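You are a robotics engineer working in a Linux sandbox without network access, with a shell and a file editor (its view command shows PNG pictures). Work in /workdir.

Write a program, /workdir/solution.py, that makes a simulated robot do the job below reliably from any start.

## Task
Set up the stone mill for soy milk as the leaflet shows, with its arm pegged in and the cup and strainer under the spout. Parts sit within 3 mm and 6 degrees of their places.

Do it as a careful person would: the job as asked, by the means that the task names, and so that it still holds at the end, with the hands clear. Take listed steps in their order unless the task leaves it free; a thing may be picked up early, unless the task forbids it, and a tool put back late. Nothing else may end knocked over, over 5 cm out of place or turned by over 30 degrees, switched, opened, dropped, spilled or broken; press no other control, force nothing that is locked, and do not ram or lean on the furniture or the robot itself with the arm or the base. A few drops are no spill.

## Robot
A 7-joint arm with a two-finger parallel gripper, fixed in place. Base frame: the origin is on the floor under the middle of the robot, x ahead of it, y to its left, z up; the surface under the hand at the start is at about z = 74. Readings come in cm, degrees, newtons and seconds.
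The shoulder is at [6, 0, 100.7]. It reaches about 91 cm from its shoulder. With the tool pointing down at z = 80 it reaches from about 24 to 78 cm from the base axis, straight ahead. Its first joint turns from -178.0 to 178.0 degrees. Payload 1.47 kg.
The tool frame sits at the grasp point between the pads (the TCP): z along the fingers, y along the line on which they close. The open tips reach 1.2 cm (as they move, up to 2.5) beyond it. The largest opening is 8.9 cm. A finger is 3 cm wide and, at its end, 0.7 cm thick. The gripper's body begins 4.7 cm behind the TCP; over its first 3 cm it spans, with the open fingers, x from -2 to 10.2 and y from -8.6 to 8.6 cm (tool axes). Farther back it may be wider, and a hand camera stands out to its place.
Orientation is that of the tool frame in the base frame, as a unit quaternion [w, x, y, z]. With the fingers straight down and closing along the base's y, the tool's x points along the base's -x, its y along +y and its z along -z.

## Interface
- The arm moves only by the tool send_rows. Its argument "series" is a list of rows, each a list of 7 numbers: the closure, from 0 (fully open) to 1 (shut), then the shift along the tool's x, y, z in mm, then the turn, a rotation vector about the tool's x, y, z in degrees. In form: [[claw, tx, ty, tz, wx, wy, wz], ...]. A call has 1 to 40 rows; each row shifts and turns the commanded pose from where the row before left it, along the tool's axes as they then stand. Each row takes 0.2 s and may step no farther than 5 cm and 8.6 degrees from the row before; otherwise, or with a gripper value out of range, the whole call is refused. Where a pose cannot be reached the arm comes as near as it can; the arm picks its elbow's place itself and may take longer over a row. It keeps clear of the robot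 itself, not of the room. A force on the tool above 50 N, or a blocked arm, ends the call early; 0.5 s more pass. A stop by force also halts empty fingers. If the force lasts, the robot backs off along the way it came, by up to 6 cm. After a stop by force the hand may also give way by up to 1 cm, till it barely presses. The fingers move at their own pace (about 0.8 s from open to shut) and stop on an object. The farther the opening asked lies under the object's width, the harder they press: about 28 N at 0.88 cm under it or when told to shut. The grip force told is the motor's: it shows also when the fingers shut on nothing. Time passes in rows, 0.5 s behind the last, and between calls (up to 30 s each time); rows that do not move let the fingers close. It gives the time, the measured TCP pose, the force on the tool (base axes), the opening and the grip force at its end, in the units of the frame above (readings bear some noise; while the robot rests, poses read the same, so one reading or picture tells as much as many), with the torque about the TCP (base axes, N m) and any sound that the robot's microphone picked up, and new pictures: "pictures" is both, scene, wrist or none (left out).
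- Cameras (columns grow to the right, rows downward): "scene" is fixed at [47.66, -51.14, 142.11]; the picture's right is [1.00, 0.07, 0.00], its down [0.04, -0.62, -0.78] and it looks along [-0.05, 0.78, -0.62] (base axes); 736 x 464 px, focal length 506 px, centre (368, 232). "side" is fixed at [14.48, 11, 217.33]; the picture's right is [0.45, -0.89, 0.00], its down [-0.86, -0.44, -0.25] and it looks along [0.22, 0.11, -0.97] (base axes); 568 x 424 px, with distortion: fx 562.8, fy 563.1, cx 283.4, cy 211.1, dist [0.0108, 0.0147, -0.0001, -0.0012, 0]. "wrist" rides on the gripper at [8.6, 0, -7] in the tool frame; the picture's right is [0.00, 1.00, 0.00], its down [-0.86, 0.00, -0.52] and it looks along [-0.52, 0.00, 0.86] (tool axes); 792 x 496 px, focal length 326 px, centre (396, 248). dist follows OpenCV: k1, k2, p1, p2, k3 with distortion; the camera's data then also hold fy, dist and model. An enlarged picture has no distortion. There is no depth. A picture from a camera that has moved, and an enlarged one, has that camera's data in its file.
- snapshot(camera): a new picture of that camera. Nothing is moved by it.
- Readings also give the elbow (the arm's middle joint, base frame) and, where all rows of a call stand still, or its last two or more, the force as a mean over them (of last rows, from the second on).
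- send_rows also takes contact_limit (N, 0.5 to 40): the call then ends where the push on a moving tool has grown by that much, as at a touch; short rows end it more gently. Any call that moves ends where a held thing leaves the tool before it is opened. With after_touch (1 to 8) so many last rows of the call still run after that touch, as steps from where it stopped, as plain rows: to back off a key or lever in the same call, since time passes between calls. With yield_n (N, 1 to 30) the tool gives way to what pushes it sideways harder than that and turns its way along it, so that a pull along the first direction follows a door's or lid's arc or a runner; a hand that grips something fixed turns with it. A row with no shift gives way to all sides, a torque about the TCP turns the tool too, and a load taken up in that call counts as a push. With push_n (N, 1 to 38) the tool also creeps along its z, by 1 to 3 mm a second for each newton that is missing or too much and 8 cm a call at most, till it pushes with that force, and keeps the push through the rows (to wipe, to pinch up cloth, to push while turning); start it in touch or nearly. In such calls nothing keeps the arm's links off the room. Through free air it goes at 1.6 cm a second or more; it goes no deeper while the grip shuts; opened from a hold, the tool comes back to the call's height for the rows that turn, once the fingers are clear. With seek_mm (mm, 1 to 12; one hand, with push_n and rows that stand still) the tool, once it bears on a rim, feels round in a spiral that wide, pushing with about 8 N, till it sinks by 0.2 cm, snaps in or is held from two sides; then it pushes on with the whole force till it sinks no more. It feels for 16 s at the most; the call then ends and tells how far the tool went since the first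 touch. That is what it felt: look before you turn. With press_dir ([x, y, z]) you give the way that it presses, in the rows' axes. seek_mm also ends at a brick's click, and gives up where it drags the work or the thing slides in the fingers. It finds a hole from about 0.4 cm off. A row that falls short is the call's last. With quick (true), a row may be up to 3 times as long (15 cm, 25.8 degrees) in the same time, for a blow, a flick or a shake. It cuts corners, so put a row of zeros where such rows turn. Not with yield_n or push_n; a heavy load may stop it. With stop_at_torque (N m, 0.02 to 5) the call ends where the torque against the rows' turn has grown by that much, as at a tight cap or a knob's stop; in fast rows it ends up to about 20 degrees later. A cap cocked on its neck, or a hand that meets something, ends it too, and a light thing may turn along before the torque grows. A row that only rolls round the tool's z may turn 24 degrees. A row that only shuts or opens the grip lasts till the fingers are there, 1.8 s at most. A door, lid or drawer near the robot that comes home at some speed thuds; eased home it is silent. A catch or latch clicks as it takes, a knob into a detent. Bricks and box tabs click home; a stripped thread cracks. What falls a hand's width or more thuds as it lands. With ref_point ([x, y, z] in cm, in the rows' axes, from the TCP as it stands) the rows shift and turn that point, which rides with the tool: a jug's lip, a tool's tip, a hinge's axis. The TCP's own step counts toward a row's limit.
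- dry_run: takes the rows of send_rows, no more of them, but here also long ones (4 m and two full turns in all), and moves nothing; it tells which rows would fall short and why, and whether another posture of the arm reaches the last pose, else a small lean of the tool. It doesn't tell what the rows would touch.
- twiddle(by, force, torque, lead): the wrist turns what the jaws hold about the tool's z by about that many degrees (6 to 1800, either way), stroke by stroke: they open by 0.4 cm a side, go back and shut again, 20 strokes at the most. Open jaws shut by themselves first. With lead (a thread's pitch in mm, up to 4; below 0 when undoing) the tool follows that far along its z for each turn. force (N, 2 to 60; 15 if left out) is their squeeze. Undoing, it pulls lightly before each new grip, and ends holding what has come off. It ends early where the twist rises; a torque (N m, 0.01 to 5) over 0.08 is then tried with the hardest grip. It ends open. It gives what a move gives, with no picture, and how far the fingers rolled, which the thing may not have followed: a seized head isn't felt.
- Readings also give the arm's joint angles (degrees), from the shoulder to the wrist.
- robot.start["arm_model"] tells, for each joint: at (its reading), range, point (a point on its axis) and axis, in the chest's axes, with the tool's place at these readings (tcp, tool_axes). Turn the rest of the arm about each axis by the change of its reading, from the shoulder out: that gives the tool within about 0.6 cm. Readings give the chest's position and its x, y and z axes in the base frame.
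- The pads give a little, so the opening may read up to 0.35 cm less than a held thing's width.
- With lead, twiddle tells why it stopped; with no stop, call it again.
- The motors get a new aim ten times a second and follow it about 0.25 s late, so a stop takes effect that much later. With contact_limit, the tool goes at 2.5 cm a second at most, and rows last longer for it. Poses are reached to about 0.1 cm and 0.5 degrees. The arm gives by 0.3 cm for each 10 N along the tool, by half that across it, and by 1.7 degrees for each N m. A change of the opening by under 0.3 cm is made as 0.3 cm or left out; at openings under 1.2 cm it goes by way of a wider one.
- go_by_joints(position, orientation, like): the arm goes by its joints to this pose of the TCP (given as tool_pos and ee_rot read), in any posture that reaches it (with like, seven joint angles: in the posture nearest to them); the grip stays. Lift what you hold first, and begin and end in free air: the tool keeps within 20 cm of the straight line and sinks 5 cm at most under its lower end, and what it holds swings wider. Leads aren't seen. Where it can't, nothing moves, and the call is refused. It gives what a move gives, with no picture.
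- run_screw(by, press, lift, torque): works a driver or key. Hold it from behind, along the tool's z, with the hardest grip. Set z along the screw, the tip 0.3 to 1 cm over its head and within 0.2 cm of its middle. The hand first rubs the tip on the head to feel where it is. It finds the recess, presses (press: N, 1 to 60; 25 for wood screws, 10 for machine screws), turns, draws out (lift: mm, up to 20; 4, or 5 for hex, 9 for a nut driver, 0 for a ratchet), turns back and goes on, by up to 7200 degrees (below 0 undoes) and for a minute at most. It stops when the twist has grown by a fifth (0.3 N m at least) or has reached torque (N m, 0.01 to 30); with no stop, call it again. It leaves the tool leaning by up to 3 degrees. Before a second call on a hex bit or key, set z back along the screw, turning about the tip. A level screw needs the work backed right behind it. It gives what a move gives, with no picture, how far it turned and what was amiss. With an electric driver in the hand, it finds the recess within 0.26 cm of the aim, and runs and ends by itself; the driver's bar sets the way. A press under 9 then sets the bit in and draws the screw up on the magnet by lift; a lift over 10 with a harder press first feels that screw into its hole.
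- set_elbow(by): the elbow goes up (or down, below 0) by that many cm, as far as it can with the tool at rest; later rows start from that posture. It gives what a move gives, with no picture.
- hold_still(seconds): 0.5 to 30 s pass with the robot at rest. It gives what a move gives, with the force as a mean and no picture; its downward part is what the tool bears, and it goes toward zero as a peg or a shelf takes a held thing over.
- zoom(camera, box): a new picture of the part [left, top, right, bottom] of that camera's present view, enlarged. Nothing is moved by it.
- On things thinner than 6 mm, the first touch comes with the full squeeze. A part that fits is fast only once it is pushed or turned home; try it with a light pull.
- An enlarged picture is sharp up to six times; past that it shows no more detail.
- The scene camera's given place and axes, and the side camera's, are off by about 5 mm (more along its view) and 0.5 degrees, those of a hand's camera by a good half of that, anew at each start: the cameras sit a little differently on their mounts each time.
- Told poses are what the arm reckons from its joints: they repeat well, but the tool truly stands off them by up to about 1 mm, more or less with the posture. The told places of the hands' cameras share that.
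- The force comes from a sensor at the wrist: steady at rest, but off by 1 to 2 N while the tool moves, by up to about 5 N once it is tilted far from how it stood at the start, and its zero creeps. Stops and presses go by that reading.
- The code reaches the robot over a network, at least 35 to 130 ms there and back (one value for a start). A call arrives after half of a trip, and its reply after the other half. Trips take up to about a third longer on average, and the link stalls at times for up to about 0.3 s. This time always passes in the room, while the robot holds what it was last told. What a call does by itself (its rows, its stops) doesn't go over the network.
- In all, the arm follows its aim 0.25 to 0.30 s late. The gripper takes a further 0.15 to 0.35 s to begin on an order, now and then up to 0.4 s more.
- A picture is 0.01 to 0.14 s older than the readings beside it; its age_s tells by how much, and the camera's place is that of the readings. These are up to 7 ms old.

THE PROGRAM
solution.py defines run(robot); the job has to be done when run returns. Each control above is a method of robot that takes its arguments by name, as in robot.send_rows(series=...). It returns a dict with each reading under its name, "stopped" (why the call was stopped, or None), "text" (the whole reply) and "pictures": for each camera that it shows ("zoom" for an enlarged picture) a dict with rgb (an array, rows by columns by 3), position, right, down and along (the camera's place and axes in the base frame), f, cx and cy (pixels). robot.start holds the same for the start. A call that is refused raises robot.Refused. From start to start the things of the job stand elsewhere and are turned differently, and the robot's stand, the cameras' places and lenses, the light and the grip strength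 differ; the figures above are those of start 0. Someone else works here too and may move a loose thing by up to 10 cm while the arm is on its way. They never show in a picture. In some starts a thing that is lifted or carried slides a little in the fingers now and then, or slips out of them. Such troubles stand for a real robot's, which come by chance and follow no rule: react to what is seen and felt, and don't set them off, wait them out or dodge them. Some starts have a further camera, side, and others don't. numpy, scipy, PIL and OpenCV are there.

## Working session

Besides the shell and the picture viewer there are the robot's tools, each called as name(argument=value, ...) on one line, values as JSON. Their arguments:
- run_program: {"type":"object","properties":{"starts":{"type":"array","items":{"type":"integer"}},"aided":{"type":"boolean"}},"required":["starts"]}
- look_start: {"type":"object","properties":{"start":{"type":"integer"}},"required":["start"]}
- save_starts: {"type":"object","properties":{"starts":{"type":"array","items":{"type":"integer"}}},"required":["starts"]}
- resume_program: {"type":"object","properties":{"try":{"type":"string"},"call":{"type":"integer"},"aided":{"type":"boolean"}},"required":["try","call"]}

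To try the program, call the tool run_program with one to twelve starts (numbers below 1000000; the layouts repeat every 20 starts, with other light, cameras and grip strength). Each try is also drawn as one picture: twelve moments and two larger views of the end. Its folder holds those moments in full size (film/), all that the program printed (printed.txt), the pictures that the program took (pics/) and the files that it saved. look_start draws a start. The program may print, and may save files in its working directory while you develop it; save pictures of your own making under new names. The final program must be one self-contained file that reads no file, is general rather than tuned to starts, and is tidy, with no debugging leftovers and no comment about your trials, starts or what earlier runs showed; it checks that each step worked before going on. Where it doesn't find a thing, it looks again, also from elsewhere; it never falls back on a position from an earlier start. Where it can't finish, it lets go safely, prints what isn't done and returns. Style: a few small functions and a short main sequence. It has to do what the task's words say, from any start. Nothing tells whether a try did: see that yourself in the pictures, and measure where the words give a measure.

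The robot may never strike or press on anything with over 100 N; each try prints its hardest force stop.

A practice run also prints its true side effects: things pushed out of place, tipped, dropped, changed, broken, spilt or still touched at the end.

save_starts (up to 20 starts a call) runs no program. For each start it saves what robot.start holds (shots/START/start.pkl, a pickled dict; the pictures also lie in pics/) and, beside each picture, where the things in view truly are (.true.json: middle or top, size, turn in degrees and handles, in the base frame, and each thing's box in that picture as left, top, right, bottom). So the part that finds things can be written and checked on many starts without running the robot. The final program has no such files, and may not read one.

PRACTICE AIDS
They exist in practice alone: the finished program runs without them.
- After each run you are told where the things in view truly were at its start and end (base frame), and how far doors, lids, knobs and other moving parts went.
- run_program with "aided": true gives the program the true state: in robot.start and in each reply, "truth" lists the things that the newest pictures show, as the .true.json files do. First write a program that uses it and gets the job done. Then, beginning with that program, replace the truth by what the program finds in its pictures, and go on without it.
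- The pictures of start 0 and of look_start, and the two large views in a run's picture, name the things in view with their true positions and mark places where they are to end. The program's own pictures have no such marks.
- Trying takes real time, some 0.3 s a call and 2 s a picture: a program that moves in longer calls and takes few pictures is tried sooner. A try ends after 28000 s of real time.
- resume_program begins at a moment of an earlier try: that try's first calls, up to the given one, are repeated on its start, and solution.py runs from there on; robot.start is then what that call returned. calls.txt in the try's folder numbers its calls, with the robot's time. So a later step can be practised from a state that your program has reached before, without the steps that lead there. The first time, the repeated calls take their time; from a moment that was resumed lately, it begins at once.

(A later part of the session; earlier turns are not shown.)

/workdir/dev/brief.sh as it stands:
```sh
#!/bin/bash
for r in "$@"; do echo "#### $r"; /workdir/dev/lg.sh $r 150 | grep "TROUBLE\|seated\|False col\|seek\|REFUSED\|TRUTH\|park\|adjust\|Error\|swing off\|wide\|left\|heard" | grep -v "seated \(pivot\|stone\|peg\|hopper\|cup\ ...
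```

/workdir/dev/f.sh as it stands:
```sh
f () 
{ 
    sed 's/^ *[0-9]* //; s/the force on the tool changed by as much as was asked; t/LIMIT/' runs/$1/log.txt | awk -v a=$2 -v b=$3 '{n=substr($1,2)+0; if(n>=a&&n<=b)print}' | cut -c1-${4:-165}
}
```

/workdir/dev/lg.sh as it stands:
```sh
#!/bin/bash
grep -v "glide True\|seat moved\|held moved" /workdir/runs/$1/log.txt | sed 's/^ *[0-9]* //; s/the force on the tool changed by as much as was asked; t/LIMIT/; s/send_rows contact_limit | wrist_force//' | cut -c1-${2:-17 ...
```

View /workdir/runs/016_start40/film.png

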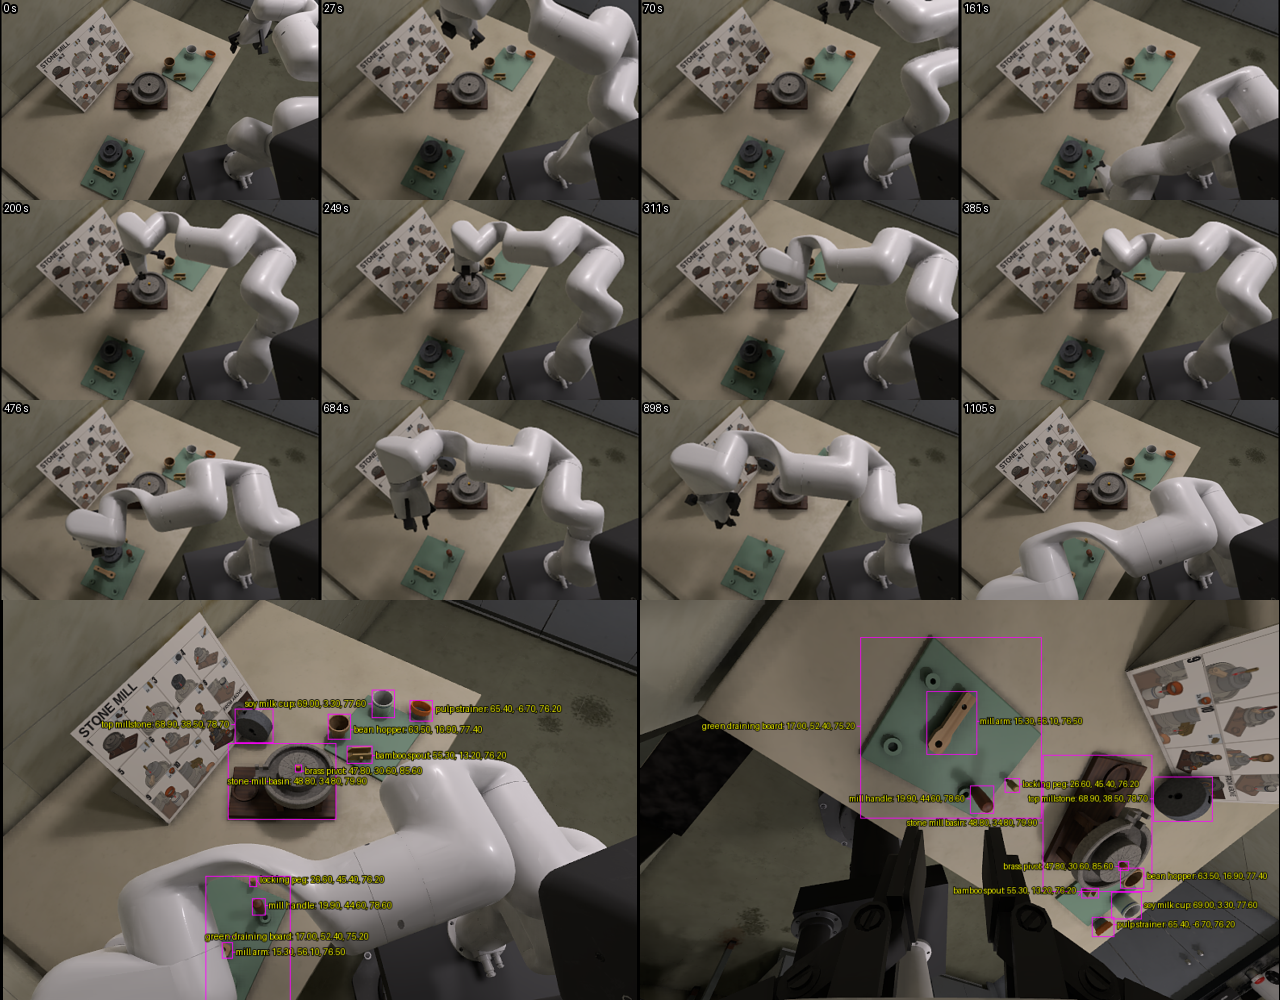

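```bash
cd /workdir && dev/lg.sh 016_start40 150 | sed -n 141,260p; . dev/f.sh; f 016_start40 284 292 250; sed -n 286,292p runs/016_start40/calls.txt | cut -c1-400
```

```text
c337   find arm 1.60 [15.2 56.1 76.4]
c337   find handle 1.57 [19.8 44.6 78.6]
c337   find peg 1.72 [26.5 45.3 76.3]
c337   find pivot 0.87 [26.3 45.3 77.1]
c347 find pivot 0.00 None
c347 seen pivot False col -0.98 edge 0.32 [52.53 23.76 82.95] tilt 66.5 yaw 19.3 | truth[47.8 30.6 85.6] 0 -41.0
c347 survey_parts
c355  find pivot 1.17 [47.7 30.5 85.5]
c365 seen pivot True col 0.71 edge 0.67 [47.74 30.50 85.58] tilt 178.9 yaw 0.5 | truth[47.8 30.6 85.6] 0 -41.0
c365 seen basin True col 0.79 edge 0.53 [48.63 34.67 79.94] tilt 0.1 yaw 76.9 | truth[48.8 34.8 79.9] 0 77.0
c365 seated pivot True [0.16 1.06]  [0.09 -0.08 -0.11]
c365 TROUBLE no place to look from
c365 recover stone
c365  survey_mill
c377   seen basin True col 0.76 edge 0.62 [48.67 34.73 79.93] tilt 0.1 yaw 76.8 | truth[48.8 34.8 79.9] 0 77.0
c377   seen pivot True col 0.56 edge 0.62 [47.72 30.50 85.57] tilt 178.8 yaw 0.5 | truth[47.8 30.6 85.6] 0 -41.0
c377   seated pivot True [0.15 1.22]  [0.08 -0.06 -0.12]
c377  survey_parts
c385   find stone 0.73 [15.2 21.7 79.5]
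c385   find arm 1.61 [15.2 56.1 76.5]
c385   find handle 1.56 [19.8 44.6 78.6]
c385   find peg 1.70 [26.5 45.3 76.3]
c385 TROUBLE no place to look from
c385 recover stone
c385  survey_mill
c395   swing off: from [45 9 9 83 -12 91 -122] asked [65 1 2 98 -25 86 -151] got [51 1 16 98 -25 86 -151]
c397   seen basin True col 0.78 edge 0.60 [48.68 34.72 79.93] tilt 0.1 yaw 76.7 | truth[48.8 34.8 79.9] 0 77.0
c397   seen pivot True col 0.62 edge 0.62 [47.68 30.51 85.55] tilt 178.5 yaw 0.5 | truth[47.8 30.6 85.6] 0 -41.0
c397   seated pivot True [0.16 1.49]  [0.08 -0.02 -0.14]
c397  survey_parts
c398   swing off: from [50 1 16 98 -24 86 -151] asked [69 -2 1 102 13 76 -114] got [51 -2 19 102 14 76 -115]
c404   find stone 0.54 [9.2 30.5 78.9]
c404   find arm 1.55 [15.2 56.1 76.4]
c404   find handle 1.58 [19.9 44.6 78.6]
c404   find peg 1.66 [26.5 45.3 76.4]
c404 TROUBLE no place to look from
c404 recover stone
c404  survey_mill
c418   seen basin True col 0.84 edge 0.60 [48.66 34.71 79.94] tilt 0.1 yaw 76.8 | truth[48.8 34.8 79.9] 0 77.0
c418   seen pivot True col 0.60 edge 0.62 [47.65 30.52 85.55] tilt 178.3 yaw 0.5 | truth[47.8 30.6 85.6] 0 -41.0
c418   seated pivot True [0.16 1.67]  [0.08 0.02 -0.14]
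c418  survey_parts
c427   find stone 0.44 [13.4 23.8 78.6]
c427   find arm 1.56 [15.1 56.0 76.6]
c427   find handle 1.58 [19.8 44.6 78.7]
c427   find peg 1.73 [26.5 45.3 76.4]
c427 TROUBLE no place to look from
c427 recover stone
c427  survey_mill
c431   swing off: from [53 -3 -7 100 2 73 -10] asked [32 -3 0 98 4 72 33] got [44 -3 -12 98 4 72 34]
c441   swing off: from [55 5 -1 99 -19 82 72] asked [77 2 -0 106 -41 76 37] got [65 2 12 106 -41 77 37]
c443   seen basin True col 0.78 edge 0.62 [48.66 34.71 79.95] tilt 0.1 yaw 76.9 | truth[48.8 34.8 79.9] 0 77.0
c443   seen pivot True col 0.55 edge 0.62 [47.69 30.51 85.60] tilt 178.4 yaw 0.5 | truth[47.8 30.6 85.6] 0 -41.0
c443   seated pivot True [0.12 1.62]  [0.08 -0.03 -0.09]
c443  survey_parts
c450   find stone 0.42 [-2.6 41.8 78.1]
c450   find arm 1.52 [15.2 56.1 76.5]
c450   find handle 1.58 [19.8 44.6 78.7]
c450   find peg 1.65 [26.4 45.2 76.3]
c450 TROUBLE no place to look from
c450 recover stone
c450  survey_mill
c465   seen basin True col 0.76 edge 0.60 [48.66 34.74 79.95] tilt 0.1 yaw 76.7 | truth[48.8 34.8 79.9] 0 77.0
c465   seen pivot True col 0.58 edge 0.62 [47.65 30.53 85.62] tilt 178.2 yaw 0.5 | truth[47.8 30.6 85.6] 0 -41.0
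c465   seated pivot True [0.11 1.79]  [0.09 0.02 -0.07]
c465  survey_parts
c474   find stone 0.22 [-1.2 37.3 78.0]
c474   find arm 1.56 [15.2 56.1 76.5]
c474   find handle 1.59 [19.8 44.6 78.6]
c474   find peg 1.66 [26.5 45.3 76.5]
c474 TROUBLE no place to look from
c474 recover stone
c474  survey_mill
c484   swing off: from [48 -1 11 99 -16 81 -117] asked [65 1 2 98 -25 86 -151] got [52 1 15 99 -25 86 -151]
c486   seen basin True col 0.78 edge 0.60 [48.66 34.72 79.93] tilt 0.1 yaw 76.7 | truth[48.8 34.8 79.9] 0 77.0
c486   seen pivot True col 0.57 edge 0.62 [47.62 30.51 85.59] tilt 178.0 yaw 0.5 | truth[47.8 30.6 85.6] 0 -41.0
c486   seated pivot True [0.12 1.99]  [0.06 0.04 -0.10]
c486  survey_parts
c493   find stone 0.30 [7.3 33.7 78.9]
c493   find arm 1.51 [15.2 56.1 76.5]
c493   find handle 1.60 [19.8 44.6 78.6]
c493   find peg 1.67 [26.4 45.3 76.4]
c493 TROUBLE no place to look from
c493 recover stone
c493  survey_mill
c495   swing off: from [52 3 -13 101 27 77 5] asked [33 -2 -4 103 21 77 56] got [46 -2 -17 103 21 76 56]
c508   seen basin True col 0.78 edge 0.61 [48.66 34.71 79.94] tilt 0.1 yaw 76.7 | truth[48.8 34.8 79.9] 0 77.0
c508   seen pivot True col 0.57 edge 0.64 [47.65 30.51 85.58] tilt 178.0 yaw 0.5 | truth[47.8 30.6 85.6] 0 -41.0
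c508   seated pivot True [0.13 2.05]  [0.07 0.01 -0.10]
c508  survey_parts
c518   find stone 0.00 None
c518   find arm 1.56 [15.2 56.1 76.5]
c518   find handle 1.61 [19.8 44.6 78.6]
c518   find peg 1.68 [26.5 45.3 76.4]
c518 TROUBLE no place to look from
c518 recover stone
c518  survey_mill
c523   swing off: from [28 -3 7 103 2 76 63] asked [51 -1 -0 101 -12 76 21] got [35 -2 15 102 -11 75 20]
c524   swing off: from [35 -2 15 102 -11 75 20] asked [66 1 0 100 -25 75 -22] got [43 1 24 100 -26 75 -22]
c529   seen basin True col 0.78 edge 0.62 [48.65 34.71 79.94] tilt 0.1 yaw 76.8 | truth[48.8 34.8 79.9] 0 77.0
c529   seen pivot True col 0.57 edge 0.63 [47.64 30.47 85.61] tilt 177.4 yaw 0.5 | truth[47.8 30.6 85.6] 0 -41.0
c529   seated pivot True [0.08 2.60]  [0.03 0.01 -0.08]
c529  survey_parts
c535   find stone 0.39 [-2.0 44.0 78.5]
c535   find arm 1.58 [15.2 56.1 76.5]
c535   find handle 1.59 [19.8 44.6 78.7]
c535   find peg 1.63 [26.4 45.3 76.3]
c535 TROUBLE the stone could not be put in place
c535 end 1105.2 cpu 519 MB 229
c284  glide True miss [-0.7 0.3 0.6] [0.1 0.0 0.0] F [-0.2 0.0 -0.1]
c285  grip 0 -> 5.2 28.2 F [0.5 -2.1 1.1]
c285 insert stone
c286  glide True miss [-0.4 -0.5 -1.1] [-0.0 0.0 -0.0] F [-0.1 -0.1 -6.8]
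c290  TRUTH MOVED pivot [47.8, 30.5, 85.6] 0 -> [47.8, 30.6, 85.6] 5
c290  ! go_by_joints | wrist_force: [-0.3, 0.0, -0.7] | stopped: the held thing left the tool; the commanded pose is now the measur |
c291  TROUBLE it has slipped out
c291 recover stone
c291  survey_mill
286 506.3 s send_rows
287 507.6 s go_by_joints
288 509.4 s go_by_joints
289 511.2 s go_by_joints
290 513.4 s go_by_joints
291 514.5 s hold_still
292 516.5 s go_by_joints
```

```bash
cd /workdir && ls runs/016_start40/o0[5-9]* runs/016_start40/o1[0-3]* runs/016_start40/o3[01]*; cat dev/mont.py
```

```text
runs/016_start40/o053_pivot.jpg
runs/016_start40/o057_pivot.jpg
runs/016_start40/o063_pivot.jpg
runs/016_start40/o074_pivot.jpg
runs/016_start40/o076_basin.jpg
runs/016_start40/o079_pivot.jpg
runs/016_start40/o088_basin.jpg
runs/016_start40/o088_pivot.jpg
runs/016_start40/o092_basin.jpg
runs/016_start40/o092_pivot.jpg
runs/016_start40/o097_pivot.jpg
runs/016_start40/o108_pivot.jpg
runs/016_start40/o110_basin.jpg
runs/016_start40/o113_pivot.jpg
runs/016_start40/o122_basin.jpg
runs/016_start40/o122_pivot.jpg
runs/016_start40/o126_basin.jpg
runs/016_start40/o126_pivot.jpg
runs/016_start40/o132_pivot.jpg
runs/016_start40/o305_basin.jpg
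runs/016_start40/o305_pivot.jpg
runs/016_start40/o309_basin.jpg
runs/016_start40/o309_pivot.jpg
runs/016_start40/o313_basin.jpg
runs/016_start40/o313_pivot.jpg
runs/016_start40/o318_pivot.jpg
import sys
from PIL import Image
out,cols,scale=sys.argv[1],int(sys.argv[2]),float(sys.argv[3])
ims=[Image.open(f).convert('RGB') for f in sys.argv[4:]]
w,h=int(ims[0].width*scale),int(ims[0].height*scale)
M=Image.new('RGB',(w*cols,h*((len(ims)+cols-1)//cols)))
for i,im in enumerate(ims): M.paste(im.resize((w,h),Image.LANCZOS),((i%cols)*w,(i//cols)*h))
M.save(out)
```

```bash
cd /workdir && R=runs/016_start40; python3 dev/mont.py /tmp/m.png 3 0.62 $R/o088_pivot.jpg $R/o092_pivot.jpg $R/o122_pivot.jpg $R/o126_pivot.jpg $R/o305_pivot.jpg $R/o309_pivot.jpg $R/o313_pivot.jpg $R/o318_pivot.jpg $R/o305_basin.jpg; cat dev/lib.py
```

```text
import os,sys,glob,pickle,json,time
os.environ['OMP_NUM_THREADS']='1'; os.environ['OPENBLAS_NUM_THREADS']='1'
from PIL import Image
def load(upto='z'):
    src=''.join(open(f).read() for f in sorted(glob.glob('/workdir/src/*.py')) if os.path.basename(f)[0]<=upto)
    open('/tmp/_src.py','w').write(src)
    return compile(src,'/tmp/_src.py','exec')
def start_of(i): return pickle.load(open(f'/workdir/shots/{i}/start.pkl','rb'))
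SHORT={'stone mill basin':'basin','brass pivot':'pivot','top millstone':'stone','mill arm':'arm','locking peg':'peg','mill handle':'handle','bean hopper':'hopper','soy milk cup':'cup','pulp strainer':'strainer','bamboo spout':'spout'}
def truth_of(i):
    T={}
    for f in glob.glob(f'/workdir/shots/{i}/pics/*.true.json'):
        for t in json.load(open(f))['things']:
            n=SHORT.get(t['name'],t['name'])
            if 'green' in n: n='left' if t['centre'][2]>74.8 else 'right'
            if 'leaflet' in n: n='leaflet'
            T[n]=t
    return T
def grid(ims,cols,out,size=None,labels=None):
    import cv2,numpy as np
    ims=[np.ascontiguousarray(cv2.resize(i,size,interpolation=cv2.INTER_AREA) if size else i) for i in ims]
    if labels:
        for i,l in zip(ims,labels): cv2.putText(i,str(l),(3,14),0,.5,(255,255,0),1,cv2.LINE_AA)
    while len(ims)%cols: ims.append(ims[0]*0)
    Image.fromarray(np.vstack([np.hstack(ims[i:i+cols]) for i in range(0,len(ims),cols)])).save(out)
def survey_of(i): return pickle.load(open(glob.glob(f'/workdir/runs/00[78]_start{i}/survey.pkl')[0],'rb'))
DEV='''
def overlay(view,rgb,bodies,others=(),col=(255,0,255)):
    im=(255*(rgb/255.)**.7).astype(np.uint8).copy()
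    for b in bodies:
        for p in view.project(view.visible_edges(b,[o for o in others if o is not b])[:,:3]): cv2.circle(im,(int(p[0]*16),int(p[1]*16)),12,col,-1,cv2.LINE_AA,4)
    return im
def crop(view,im,body,size=160,m=1.25):
    c=view.project(body.centre); r=max(body.shape.radius*m,2)*view.scale(body.centre); k=size/(2*r)
    return cv2.warpAffine(im,np.array([[k,0,size/2-k*c[0]],[0,k,size/2-k*c[1]]]),(size,size),flags=cv2.INTER_AREA if k<1 else cv2.INTER_LINEAR)
def shot(view,rgb,body,others=(),size=160,m=1.25):
    c=view.project(body.centre); r=max(body.shape.radius*m,2)*view.scale(body.centre); k=size/(2*r)
    im=crop(view,(255*(rgb/255.)**.7).astype(np.uint8),body,size,m)
    for p in (view.project(view.visible_edges(body,[o for o in others if o is not body])[:,:3])-c)*k+size/2: cv2.circle(im,(int(p[0]*16),int(p[1]*16)),6,(255,0,255),-1,cv2.LINE_AA,4)
    return im
def from_truth(name,t):
    sh=SHAPES[name]; c=shift(*t['centre']); Y0=turn(Z,t['yaw']); out=[]
    if name=='basin': return [c@Y0@shift(-4.35,0,-5.9)]
    k=t['tilt']
    if k==0: return [c@Y0@shift(*-sh.centre)]
    for d in range(0,360,15):
        R=turn((np.cos(np.radians(d)),np.sin(np.radians(d)),0),k)
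        out.append(c@turn(Z,t['yaw']-np.degrees(np.arctan2(R[1,0],R[0,0])) if k<60 or k>120 else 0)@R@shift(*-sh.centre))
    return out
'''
DEV+='''
def load_v(path):
    d=pickle.load(open(path,'rb')); V=[]
    for pic,w in d['views']:
        pic=dict(pic,rgb=cv2.imdecode(pic['rgb'],1)); v=View(pic,d['mounting'],w,d['white']); v.rgb=pic['rgb']; V.append(v)
    return Body(SHAPES[d['name']],d['pose']),V,[Body(SHAPES[n],T) for n,T in d['others']]
def _f(v,d=2): return '['+' '.join(f'{x:.{d}f}' for x in np.ravel(v))+']'
'''
```

View /tmp/m.png

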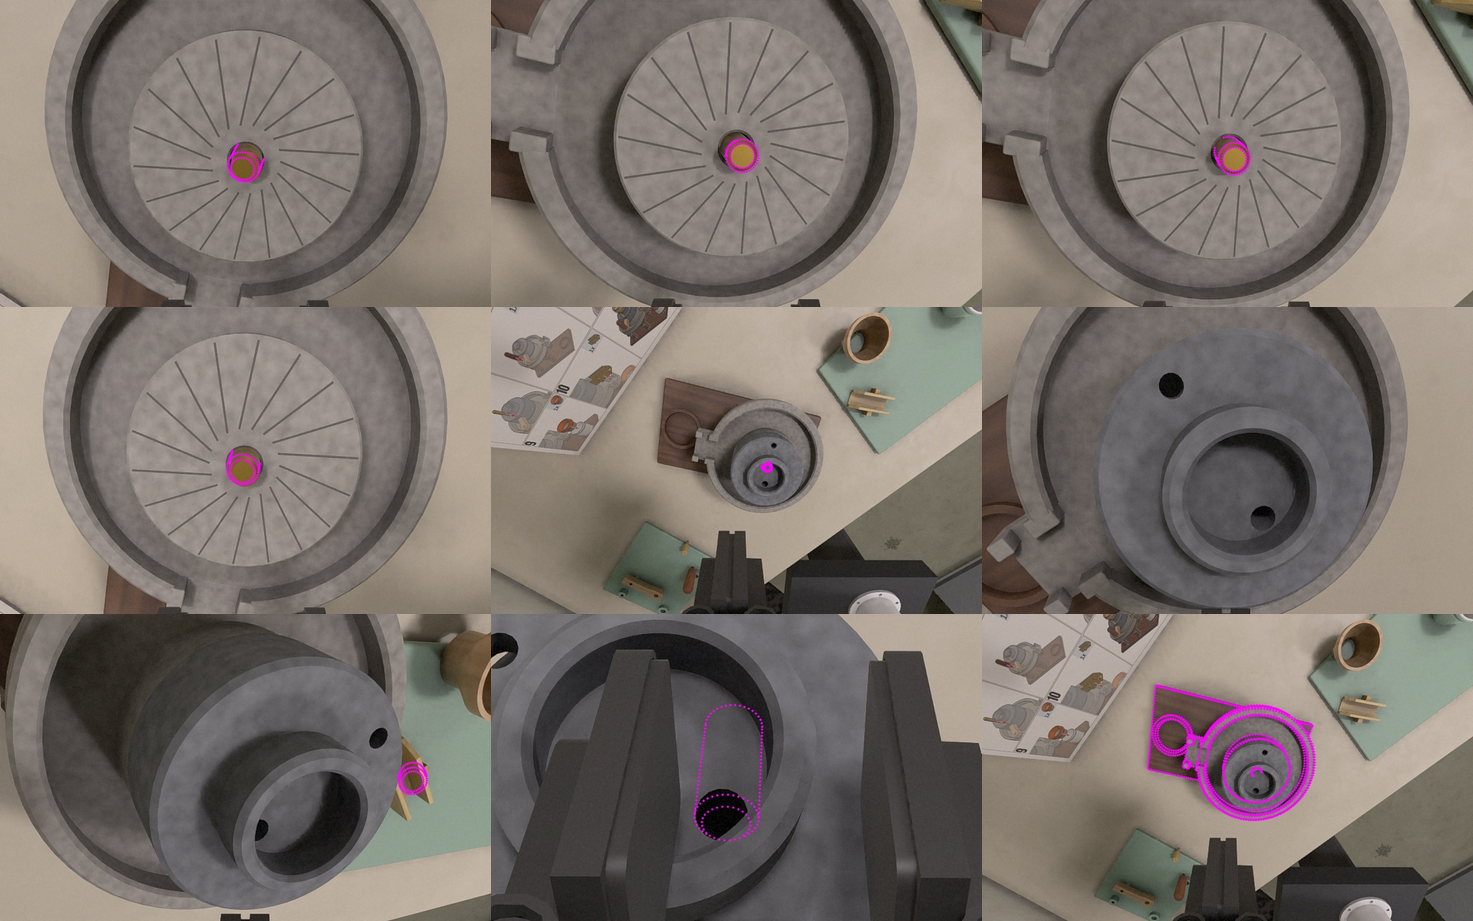

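```bash
cd /workdir && dev/brief.sh 016_start118 016_start41 016_start43 016_start46 016_start47 016_start48 016_start49 016_start50 | cut -c1-150
```

```text
#### 016_start118
c142  REFUSED go_by_joints it found no way there; nothing moved
c143  swing off: from [60 55 11 59 39 63 -96] asked [61 59 16 48 -10 92 -133] got [67 59 4 48 0 92 -137]
c170 TROUBLE no free way
c172 TROUBLE no free way
c173 TROUBLE no free way
c174 TROUBLE no free way
c325 seated handle True [0.14 0.40] swivel -0.35 [-0.10 0.06 -0.06]
c430  swing off: from [20 4 5 113 0 63 -63] asked [36 -1 -1 118 0 62 -105] got [24 -1 11 118 0 63 -104]
c513  seated handle True [0.07 0.18] swivel -0.03 [-0.05 0.05 0.01]
#### 016_start41
c251 seated handle True [0.06 0.66] swivel -0.11 [0.06 -0.03 0.01]
c348  TRUTH MOVED strainer [33.3, -52.0, 76.7] 0 -> [36.8, -47.1, 76.7] 0
c350  seen strainer False col -1.00 edge 0.10 [33.31 -52.18 76.63] tilt 0.2 yaw 120.0 | truth[37.0 -46.9 76.7] 0 162.0
c350  TROUBLE it has moved
c364   seated handle True [0.08 0.28] swivel -0.16 [0.05 -0.02 -0.06]
c411 swing off: from [-53 4 -3 126 6 52 -105] asked [-76 2 -3 139 51 54 -64] got [-63 2 -16 139 52 55 -65]
c458  seated handle True [0.08 0.08] swivel -0.13 [0.06 -0.04 -0.02]
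#### 016_start43
c259 seated handle True [0.06 0.56] swivel 0.03 [0.05 0.01 -0.02]
c431  ! send_rows push_n seek_mm | wrist_force: [-0.6, -0.1, 0.2] | mean force: [-2.53, 0.21, 5.84] | the tool went since the first touch: [-0.29, -0.
c454  seated handle True [0.09 0.69] swivel -0.16 [0.06 0.01 0.07]
#### 016_start46
c1  swing off: from [79 9 0 85 -0 86 -100] asked [39 0 -0 83 13 91 -97] got [54 0 -16 83 13 91 -97]
c259 seated handle True [0.15 0.88] swivel -0.22 [-0.12 -0.07 -0.06]
c319  swing off: from [30 10 1 112 -0 58 -105] asked [50 -2 -1 127 -0 55 -148] got [37 -2 12 127 0 55 -148]
c320  swing off: from [37 -2 12 127 0 55 -148] asked [50 -2 -1 128 -0 54 -148] got [37 -2 12 128 0 54 -148]
c363  swing off: from [18 1 10 126 -0 53 -63] asked [39 -0 -0 127 0 53 -106] got [23 -0 16 127 0 54 -106]
c364  swing off: from [23 -0 16 127 0 54 -106] asked [49 -2 1 129 0 53 -147] got [29 -2 21 129 1 53 -148]
c365  swing off: from [29 -2 21 129 1 53 -148] asked [49 -0 1 130 0 50 -147] got [29 -0 21 130 -0 50 -147]
c406  swing off: from [26 5 7 132 -13 46 101] asked [41 -1 0 132 -9 43 61] got [29 -1 12 132 -9 43 61]
c435  swing off: from [55 10 5 83 -15 85 16] asked [72 5 2 95 -25 80 -15] got [62 5 14 94 -27 80 -15]
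c441  swing off: from [38 3 -7 96 12 87 106] asked [18 2 0 96 24 89 146] got [30 3 -13 96 24 89 146]
c443  seated handle True [0.11 0.47] swivel -0.14 [-0.08 -0.06 -0.05]
#### 016_start47
c99  ! go_by_joints | wrist_force: [0.5, 0.2, 0.2] | stopped: the held thing left the tool; the commanded pose is now the measur |
c100  TROUBLE it has slipped out
c241  TRUTH MOVED arm [43.3, 35.1, 87.7] 1 -> [42.9, 34.6, 87.7] 1
c241  ! send_rows push_n seek_mm | wrist_force: [2.6, 3.7, 7.8] | mean force: [0.41, -0.62, 7.87] | the tool went since the first touch: [-0.1, -0.5, 
c251 seated peg False [0.48 0.45]  [0.05 -0.47 -0.01]
c275  ! send_rows push_n seek_mm | wrist_force: [0.0, -0.8, 1.2] | mean force: [-0.38, -0.94, 6.69] | the tool went since the first touch: [-0.59, -0.
c286 seated peg False [0.56 0.38]  [-0.12 -0.55 -0.00]
c310  ! send_rows push_n seek_mm | wrist_force: [-0.7, 3.2, 6.2] | mean force: [-0.47, -0.64, 7.96] | the tool went since the first touch: [0.29, -0.2
c323  ! send_rows push_n seek_mm | wrist_force: [0.0, -0.8, 0.9] | mean force: [-0.17, -1.06, 6.84] | the tool went since the first touch: [-0.58, -0.
c334 seated peg False [0.50 0.30]  [-0.10 -0.49 -0.01]
c359  ! send_rows push_n seek_mm | wrist_force: [0.4, -0.7, 0.9] | mean force: [-0.2, -1.08, 6.66] | the tool went since the first touch: [-0.65, -0.1
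c371 seated peg False [0.58 0.24]  [-0.10 -0.58 -0.01]
c395  ! send_rows push_n seek_mm | wrist_force: [0.4, -0.9, 1.2] | mean force: [-0.05, -1.22, 6.64] | the tool went since the first touch: [-0.62, -0.
c411 seated peg False [0.60 1.12]  [-0.09 -0.59 -0.00]
c435  ! send_rows push_n seek_mm | wrist_force: [0.3, -0.6, 0.8] | mean force: [-0.08, -1.18, 6.79] | the tool went since the first touch: [-0.64, -0.
c446 seated peg False [0.61 0.24]  [-0.12 -0.60 0.01]
c470  TRUTH MOVED arm [42.3, 34.6, 87.7] 1 -> [43.2, 34.9, 87.7] 2
c470  ! send_rows push_n seek_mm | wrist_force: [0.0, -0.8, 1.4] | mean force: [-1.07, -0.52, 7.58] | the tool went since the first touch: [0.43, -0.7
c539 seated handle True [0.10 0.40] swivel -0.81 [0.05 0.08 -0.00]
c722  seated arm True [0.20 1.76] swivel -1.19 [-0.01 -0.19 -0.03]
c722  seated handle False [0.12 0.14] swivel -1.19 [0.07 0.10 0.00]
c730 seated handle True [0.08 0.54] swivel -0.90 [0.03 0.06 -0.03]
c746  seated handle True [0.10 0.39] swivel -1.02 [0.06 0.08 0.01]
#### 016_start48
c24  swing off: from [-8 10 2 86 -1 86 -6] asked [-37 -3 -1 105 4 73 -38] got [-25 -4 -12 104 4 73 -38]
c59  swing off: from [29 19 4 110 -1 51 -27] asked [-3 -3 -0 130 -0 54 -24] got [9 -3 -12 130 -1 54 -24]
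c260 seated handle True [0.12 2.29] swivel -0.18 [0.00 -0.02 -0.11]
c300 swing off: from [-3 -3 -4 106 2 80 -142] asked [-41 1 -2 121 44 87 -98] got [-21 1 -22 120 44 87 -97]
c453  swing off: from [8 -7 -2 113 -10 97 115] asked [53 1 0 112 -39 99 99] got [31 1 23 112 -40 100 99]
c455  seated handle True [0.05 2.57] swivel 0.25 [0.00 -0.04 0.03]
#### 016_start49
c100  ! go_by_joints | wrist_force: [-0.1, 0.2, 0.0] | stopped: the held thing left the tool; the commanded pose is now the measur |
c101  TROUBLE it has slipped out
c233  ! go_by_joints | wrist_force: [6.6, -3.4, 0.7] | heard: thud, thud | stopped: the held thing left the tool; the commanded pose is now the measur
c234  TROUBLE it has slipped out
c254  TROUBLE the fingers can't get at it
c283 seen peg False col 0.14 edge 0.39 [50.78 43.14 73.59] tilt 64.8 yaw 1.3 | truth[43.4 72.0 74.6] 90 -6.0
c298 park peg
c313 park peg
c331 park peg
c347 park peg
c364 park peg
c466  ! go_by_joints | wrist_force: [3.8, -1.5, 1.1] | heard: thud, thud | stopped: the held thing left the tool; the commanded pose is now the measur
c467  TROUBLE it has slipped out
c489 seen handle False col 0.00 edge 0.00 [51.28 33.49 74.93] tilt 1.8 yaw -103.2 | truth[39.0 61.9 75.1] 90 33.0
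c555 seated handle True [0.03 0.44] swivel 0.08 [-0.01 -0.01 0.03]
c716  ! send_rows push_n seek_mm | wrist_force: [1.0, 0.3, 0.2] | mean force: [-0.2, -0.85, 5.21] | the tool went since the first touch: [0.03, 0.13, 
c739  seated handle True [0.04 0.43] swivel 0.12 [-0.01 -0.03 0.02]
#### 016_start50
c62  ! go_by_joints | wrist_force: [-0.1, 0.3, -0.3] | stopped: the held thing left the tool; the commanded pose is now the measur |
c63  TROUBLE it has slipped out
c77 TROUBLE no place to look from
c121  REFUSED go_by_joints it found no way there; nothing moved
c122  swing off: from [56 66 5 18 -4 96 -31] asked [60 60 5 36 -26 97 11] got [64 59 -7 39 -16 94 8]
c200  TRUTH MOVED arm [15.7, 60.9, 76.2] 6 -> [18.0, 59.4, 75.8] 2
c201  TRUTH MOVED arm [18.0, 59.4, 75.8] 2 -> [21.8, 57.0, 75.7] 0
c202  seen arm False col -0.43 edge 0.22 [15.78 60.92 76.24] tilt 173.3 yaw -31.3 | truth[21.8 57.0 75.7] 0 -27.0
c202  TROUBLE it has moved
c319 park handle
c396 seated handle True [0.05 0.42] swivel -0.09 [-0.02 0.05 0.01]
c569  ! send_rows push_n seek_mm | wrist_force: [0.1, 0.8, -1.3] | mean force: [0.54, 0.35, 4.73] | the tool went since the first touch: [0.2, 0.03, -
c576  TRUTH MOVED pivot [45.8, 46.3, 85.6] 0 -> [45.7, 46.2, 85.6] 5
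c576  TRUTH MOVED hopper [45.7, 46.4, 91.7] 0 -> [45.5, 46.1, 91.8] 0
c586  ! send_rows push_n seek_mm | wrist_force: [0.2, 0.4, -0.5] | mean force: [1.9, 1.31, 3.55] | the tool went since the first touch: [0.25, 0.19, -
c603  ! send_rows push_n seek_mm | wrist_force: [-0.2, 0.7, -0.2] | mean force: [2.04, 1.87, 3.38] | the tool went since the first touch: [0.41, 0.33,
c605  TRUTH MOVED hopper [45.5, 46.1, 91.8] 0 -> [45.3, 46.0, 92.1] 14
c605  TROUBLE it does not go in
c606   TRUTH MOVED hopper [45.3, 46.0, 92.1] 14 -> [45.6, 46.2, 91.7] 0
c630   seated handle True [0.15 0.18] swivel -0.97 [-0.02 0.13 0.07]
c689  seated handle True [0.18 0.89] swivel -0.65 [-0.06 0.15 0.08]
```

```bash
cd /workdir && . dev/f.sh; f 016_start47 168 290 210 | grep -v "glide True" 
```

```text
c168  seen arm True col 0.81 edge 0.93 [16.05 60.11 75.68] tilt 180.0 yaw 43.6 | truth[16.0 60.0 75.7] 0 44.0
c172  grip 0 -> 2.61 28.6 F [0.1 0.2 0.4]
c172 insert arm
c180  seen arm True col 0.86 edge 0.85 [46.98 32.55 87.95] tilt 171.8 yaw -49.9 | truth[46.9 32.5 87.9] 8 -50.0
c180  held moved [0.6 -0.0 0.4] [0.1 1.8 0.5] w 2.61
c182  seen stone True col 0.74 edge 0.78 [39.81 40.75 88.31] tilt 0.1 yaw -49.2 | truth[39.7 40.6 88.3] 0 -49.0
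c182  seat moved [-0.5 0.1 0.5]mm[-0.0 -0.0 -0.0]
c185  seen arm True col 0.86 edge 0.86 [46.54 33.02 87.66] tilt 169.9 yaw -49.2 | truth[46.4 33.0 87.6] 10 -49.0
c185  held moved [0.1 -0.0 -0.0] [-0.0 0.0 0.0] w 2.61
c185  slide_in
c187   ! send_rows contact_limit | wrist_force: [0.9, -0.4, 0.2] | stopped in row 12: LIMIT |
c188   glide False miss [2.1 -2.2 -0.6] [0.1 0.2 0.2] F [0.3 0.1 0.2]
c189   ! send_rows contact_limit | wrist_force: [0.0, 0.1, 0.2] | stopped in row 12: LIMIT |
c190   glide False miss [0.6 0.2 1.3] [-0.2 0.3 0.1] F [0.1 0.2 0.1]
c194  square_up
c196  grip 4.2 -> 4.22 0.1 F [0.1 0.0 0.4]
c207 seen arm True col 0.89 edge 0.83 [43.48 35.33 87.76] tilt 178.3 yaw -55.9 | truth[43.4 35.2 87.7] 1 -56.0
c207 seen stone True col 0.90 edge 0.67 [39.64 40.77 88.29] tilt 0.1 yaw -56.2 | truth[39.5 40.7 88.3] 0 -53.0
c207 seat moved [-1.1 -1.2 -0.2]mm[0.0 0.0 0.0]
c207 seated arm True [0.17 1.74] swivel -0.24 [0.01 0.16 -0.02]
c207 ===== peg
c215 seen peg True col 0.93 edge 0.82 [28.00 67.43 76.22] tilt 0.2 yaw -0.0 | truth[27.9 67.3 76.2] 0 47.0
c215 plan peg 2 1.73 g 1.06 w 1.2 gap 0.8 tilt 15 beta 15 at [1.32 -0.00 4.67]
c215 take_hold peg
c216  grip 2.8 -> 2.84 0.0 F [0.3 -0.2 0.6]
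c220  seen peg True col 0.92 edge 0.82 [27.99 67.40 76.23] tilt 0.1 yaw -60.0 | truth[27.9 67.3 76.2] 0 47.0
c224  grip 0 -> 1.19 28.3 F [-0.2 -0.1 0.4]
c224 insert peg
c231  seen peg True col 0.92 edge 0.79 [41.84 37.59 93.13] tilt 0.7 yaw -56.6 | truth[41.7 37.5 93.2] 1 51.0
c231  held moved [-0.2 0.3 -0.3] [0.2 0.4 0.1] w 1.19
c233  seen stone True col 0.53 edge 0.70 [39.63 40.77 88.31] tilt 0.1 yaw -56.2 | truth[39.5 40.7 88.3] 0 -53.0
c233  seat moved [-0.1 -0.1 0.2]mm[-0.0 -0.0 0.0]
c236  seen peg True col 0.90 edge 0.80 [41.68 37.61 92.44] tilt 0.3 yaw -56.1 | truth[41.6 37.5 92.5] 0 51.0
c236  held moved [0.1 0.0 -0.1] [-0.0 0.0 -0.0] w 1.19
c239  ! send_rows contact_limit | wrist_force: [0.1, 0.0, 0.5] | stopped in row 10: LIMIT |
c240  glide False miss [0.7 -0.6 19.4] [-0.2 -0.3 -0.2] F [0.7 0.5 0.5]
c241  TRUTH MOVED arm [43.3, 35.1, 87.7] 1 -> [42.9, 34.6, 87.7] 1
c241  ! send_rows push_n seek_mm | wrist_force: [2.6, 3.7, 7.8] | mean force: [0.41, -0.62, 7.87] | the tool went since the first touch: [-0.1, -0.5, -0.01] |
c242  grip 2.8 -> 2.81 0.1 F [0.2 -0.2 0.3]
c251 seen peg True col 0.93 edge 0.83 [41.62 37.18 89.49] tilt 0.5 yaw -53.3 | truth[41.5 37.1 89.5] 0 54.0
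c251 seen stone True col 0.84 edge 0.67 [39.89 40.60 88.24] tilt 0.1 yaw -56.1 | truth[39.8 40.5 88.3] 0 -62.0
c251 seat moved [2.9 1.3 -0.7]mm[0.0 0.0 0.1]
c251 seated peg False [0.48 0.45]  [0.05 -0.47 -0.01]
c251 plan peg 2 1.53 g 1.08 w 1.2 gap 0.8 tilt 0 beta 0 at [-0.81 -0.00 4.90]
c251 take_hold peg
c252  grip 2.8 -> 2.81 0.0 F [0.3 -0.3 0.8]
c255  seen peg True col 0.86 edge 0.89 [41.62 37.15 89.51] tilt 0.4 yaw 111.7 | truth[41.5 37.1 89.5] 0 54.0
c259  grip 0 -> 1.25 27.5 F [0.1 0.0 0.2]
c259 insert peg
c265  seen peg True col 0.92 edge 0.88 [42.05 37.50 93.03] tilt 0.4 yaw 123.8 | truth[41.9 37.4 93.1] 0 65.0
c265  held moved [-0.1 0.3 0.0] [0.3 0.3 0.0] w 1.25
c267  seen stone True col 0.60 edge 0.68 [39.90 40.62 88.28] tilt 0.1 yaw -56.2 | truth[39.8 40.5 88.3] 0 -62.0
c267  seat moved [-0.1 0.0 0.4]mm[-0.0 -0.0 -0.1]
c270  seen peg True col 0.91 edge 0.89 [41.96 37.53 92.37] tilt 0.1 yaw 123.8 | truth[41.9 37.4 92.4] 0 65.0
c270  held moved [-0.0 -0.0 0.1] [-0.0 0.0 0.0] w 1.25
c273  ! send_rows contact_limit | wrist_force: [-0.1, -0.1, 0.9] | stopped in row 6: LIMITh |
c274  glide False miss [-0.7 -0.0 22.9] [0.3 -0.1 -0.1] F [-0.1 -0.1 0.6]
c275  ! send_rows push_n seek_mm | wrist_force: [0.0, -0.8, 1.2] | mean force: [-0.38, -0.94, 6.69] | the tool went since the first touch: [-0.59, -0.18, -2.01] | stopped in row 3: it sank and bears again, or i
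c277  grip 2.8 -> 2.81 0.1 F [0.0 -0.2 0.3]
c286 seen peg True col 0.93 edge 0.83 [41.34 37.29 89.49] tilt 0.4 yaw 123.8 | truth[41.2 37.2 89.5] 0 66.0
c286 seen stone True col 0.85 edge 0.64 [39.78 40.61 88.24] tilt 0.1 yaw -56.3 | truth[39.7 40.5 88.3] 0 -63.0
c286 seat moved [-0.6 -1.0 -0.4]mm[-0.0 -0.0 -0.1]
c286 seated peg False [0.56 0.38]  [-0.12 -0.55 -0.00]
c286 plan peg 2 1.75 g 1.32 w 1.2 gap 0.8 tilt 0 beta 0 at [1.13 -0.00 4.90]
c286 take_hold peg
c287  grip 2.8 -> 2.81 0.0 F [0.2 -0.3 0.7]
c290  seen peg True col 0.78 edge 0.87 [41.34 37.26 89.51] tilt 0.3 yaw -71.2 | truth[41.2 37.2 89.5] 0 66.0
```

```bash
cd /workdir && R=runs/016_start47; ls $R/o2[0-5]*; python3 dev/mont.py /tmp/m.png 3 0.62 $(ls $R/o2[0-5]*_{stone,peg,arm}.jpg | sort | tail -12)
```

```text
runs/016_start47/o200_arm.jpg
runs/016_start47/o200_stone.jpg
runs/016_start47/o207_arm.jpg
runs/016_start47/o207_stone.jpg
runs/016_start47/o211_peg.jpg
runs/016_start47/o215_peg.jpg
runs/016_start47/o220_peg.jpg
runs/016_start47/o231_peg.jpg
runs/016_start47/o233_stone.jpg
runs/016_start47/o236_peg.jpg
runs/016_start47/o247_peg.jpg
runs/016_start47/o247_stone.jpg
runs/016_start47/o251_peg.jpg
runs/016_start47/o251_stone.jpg
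runs/016_start47/o255_peg.jpg
```

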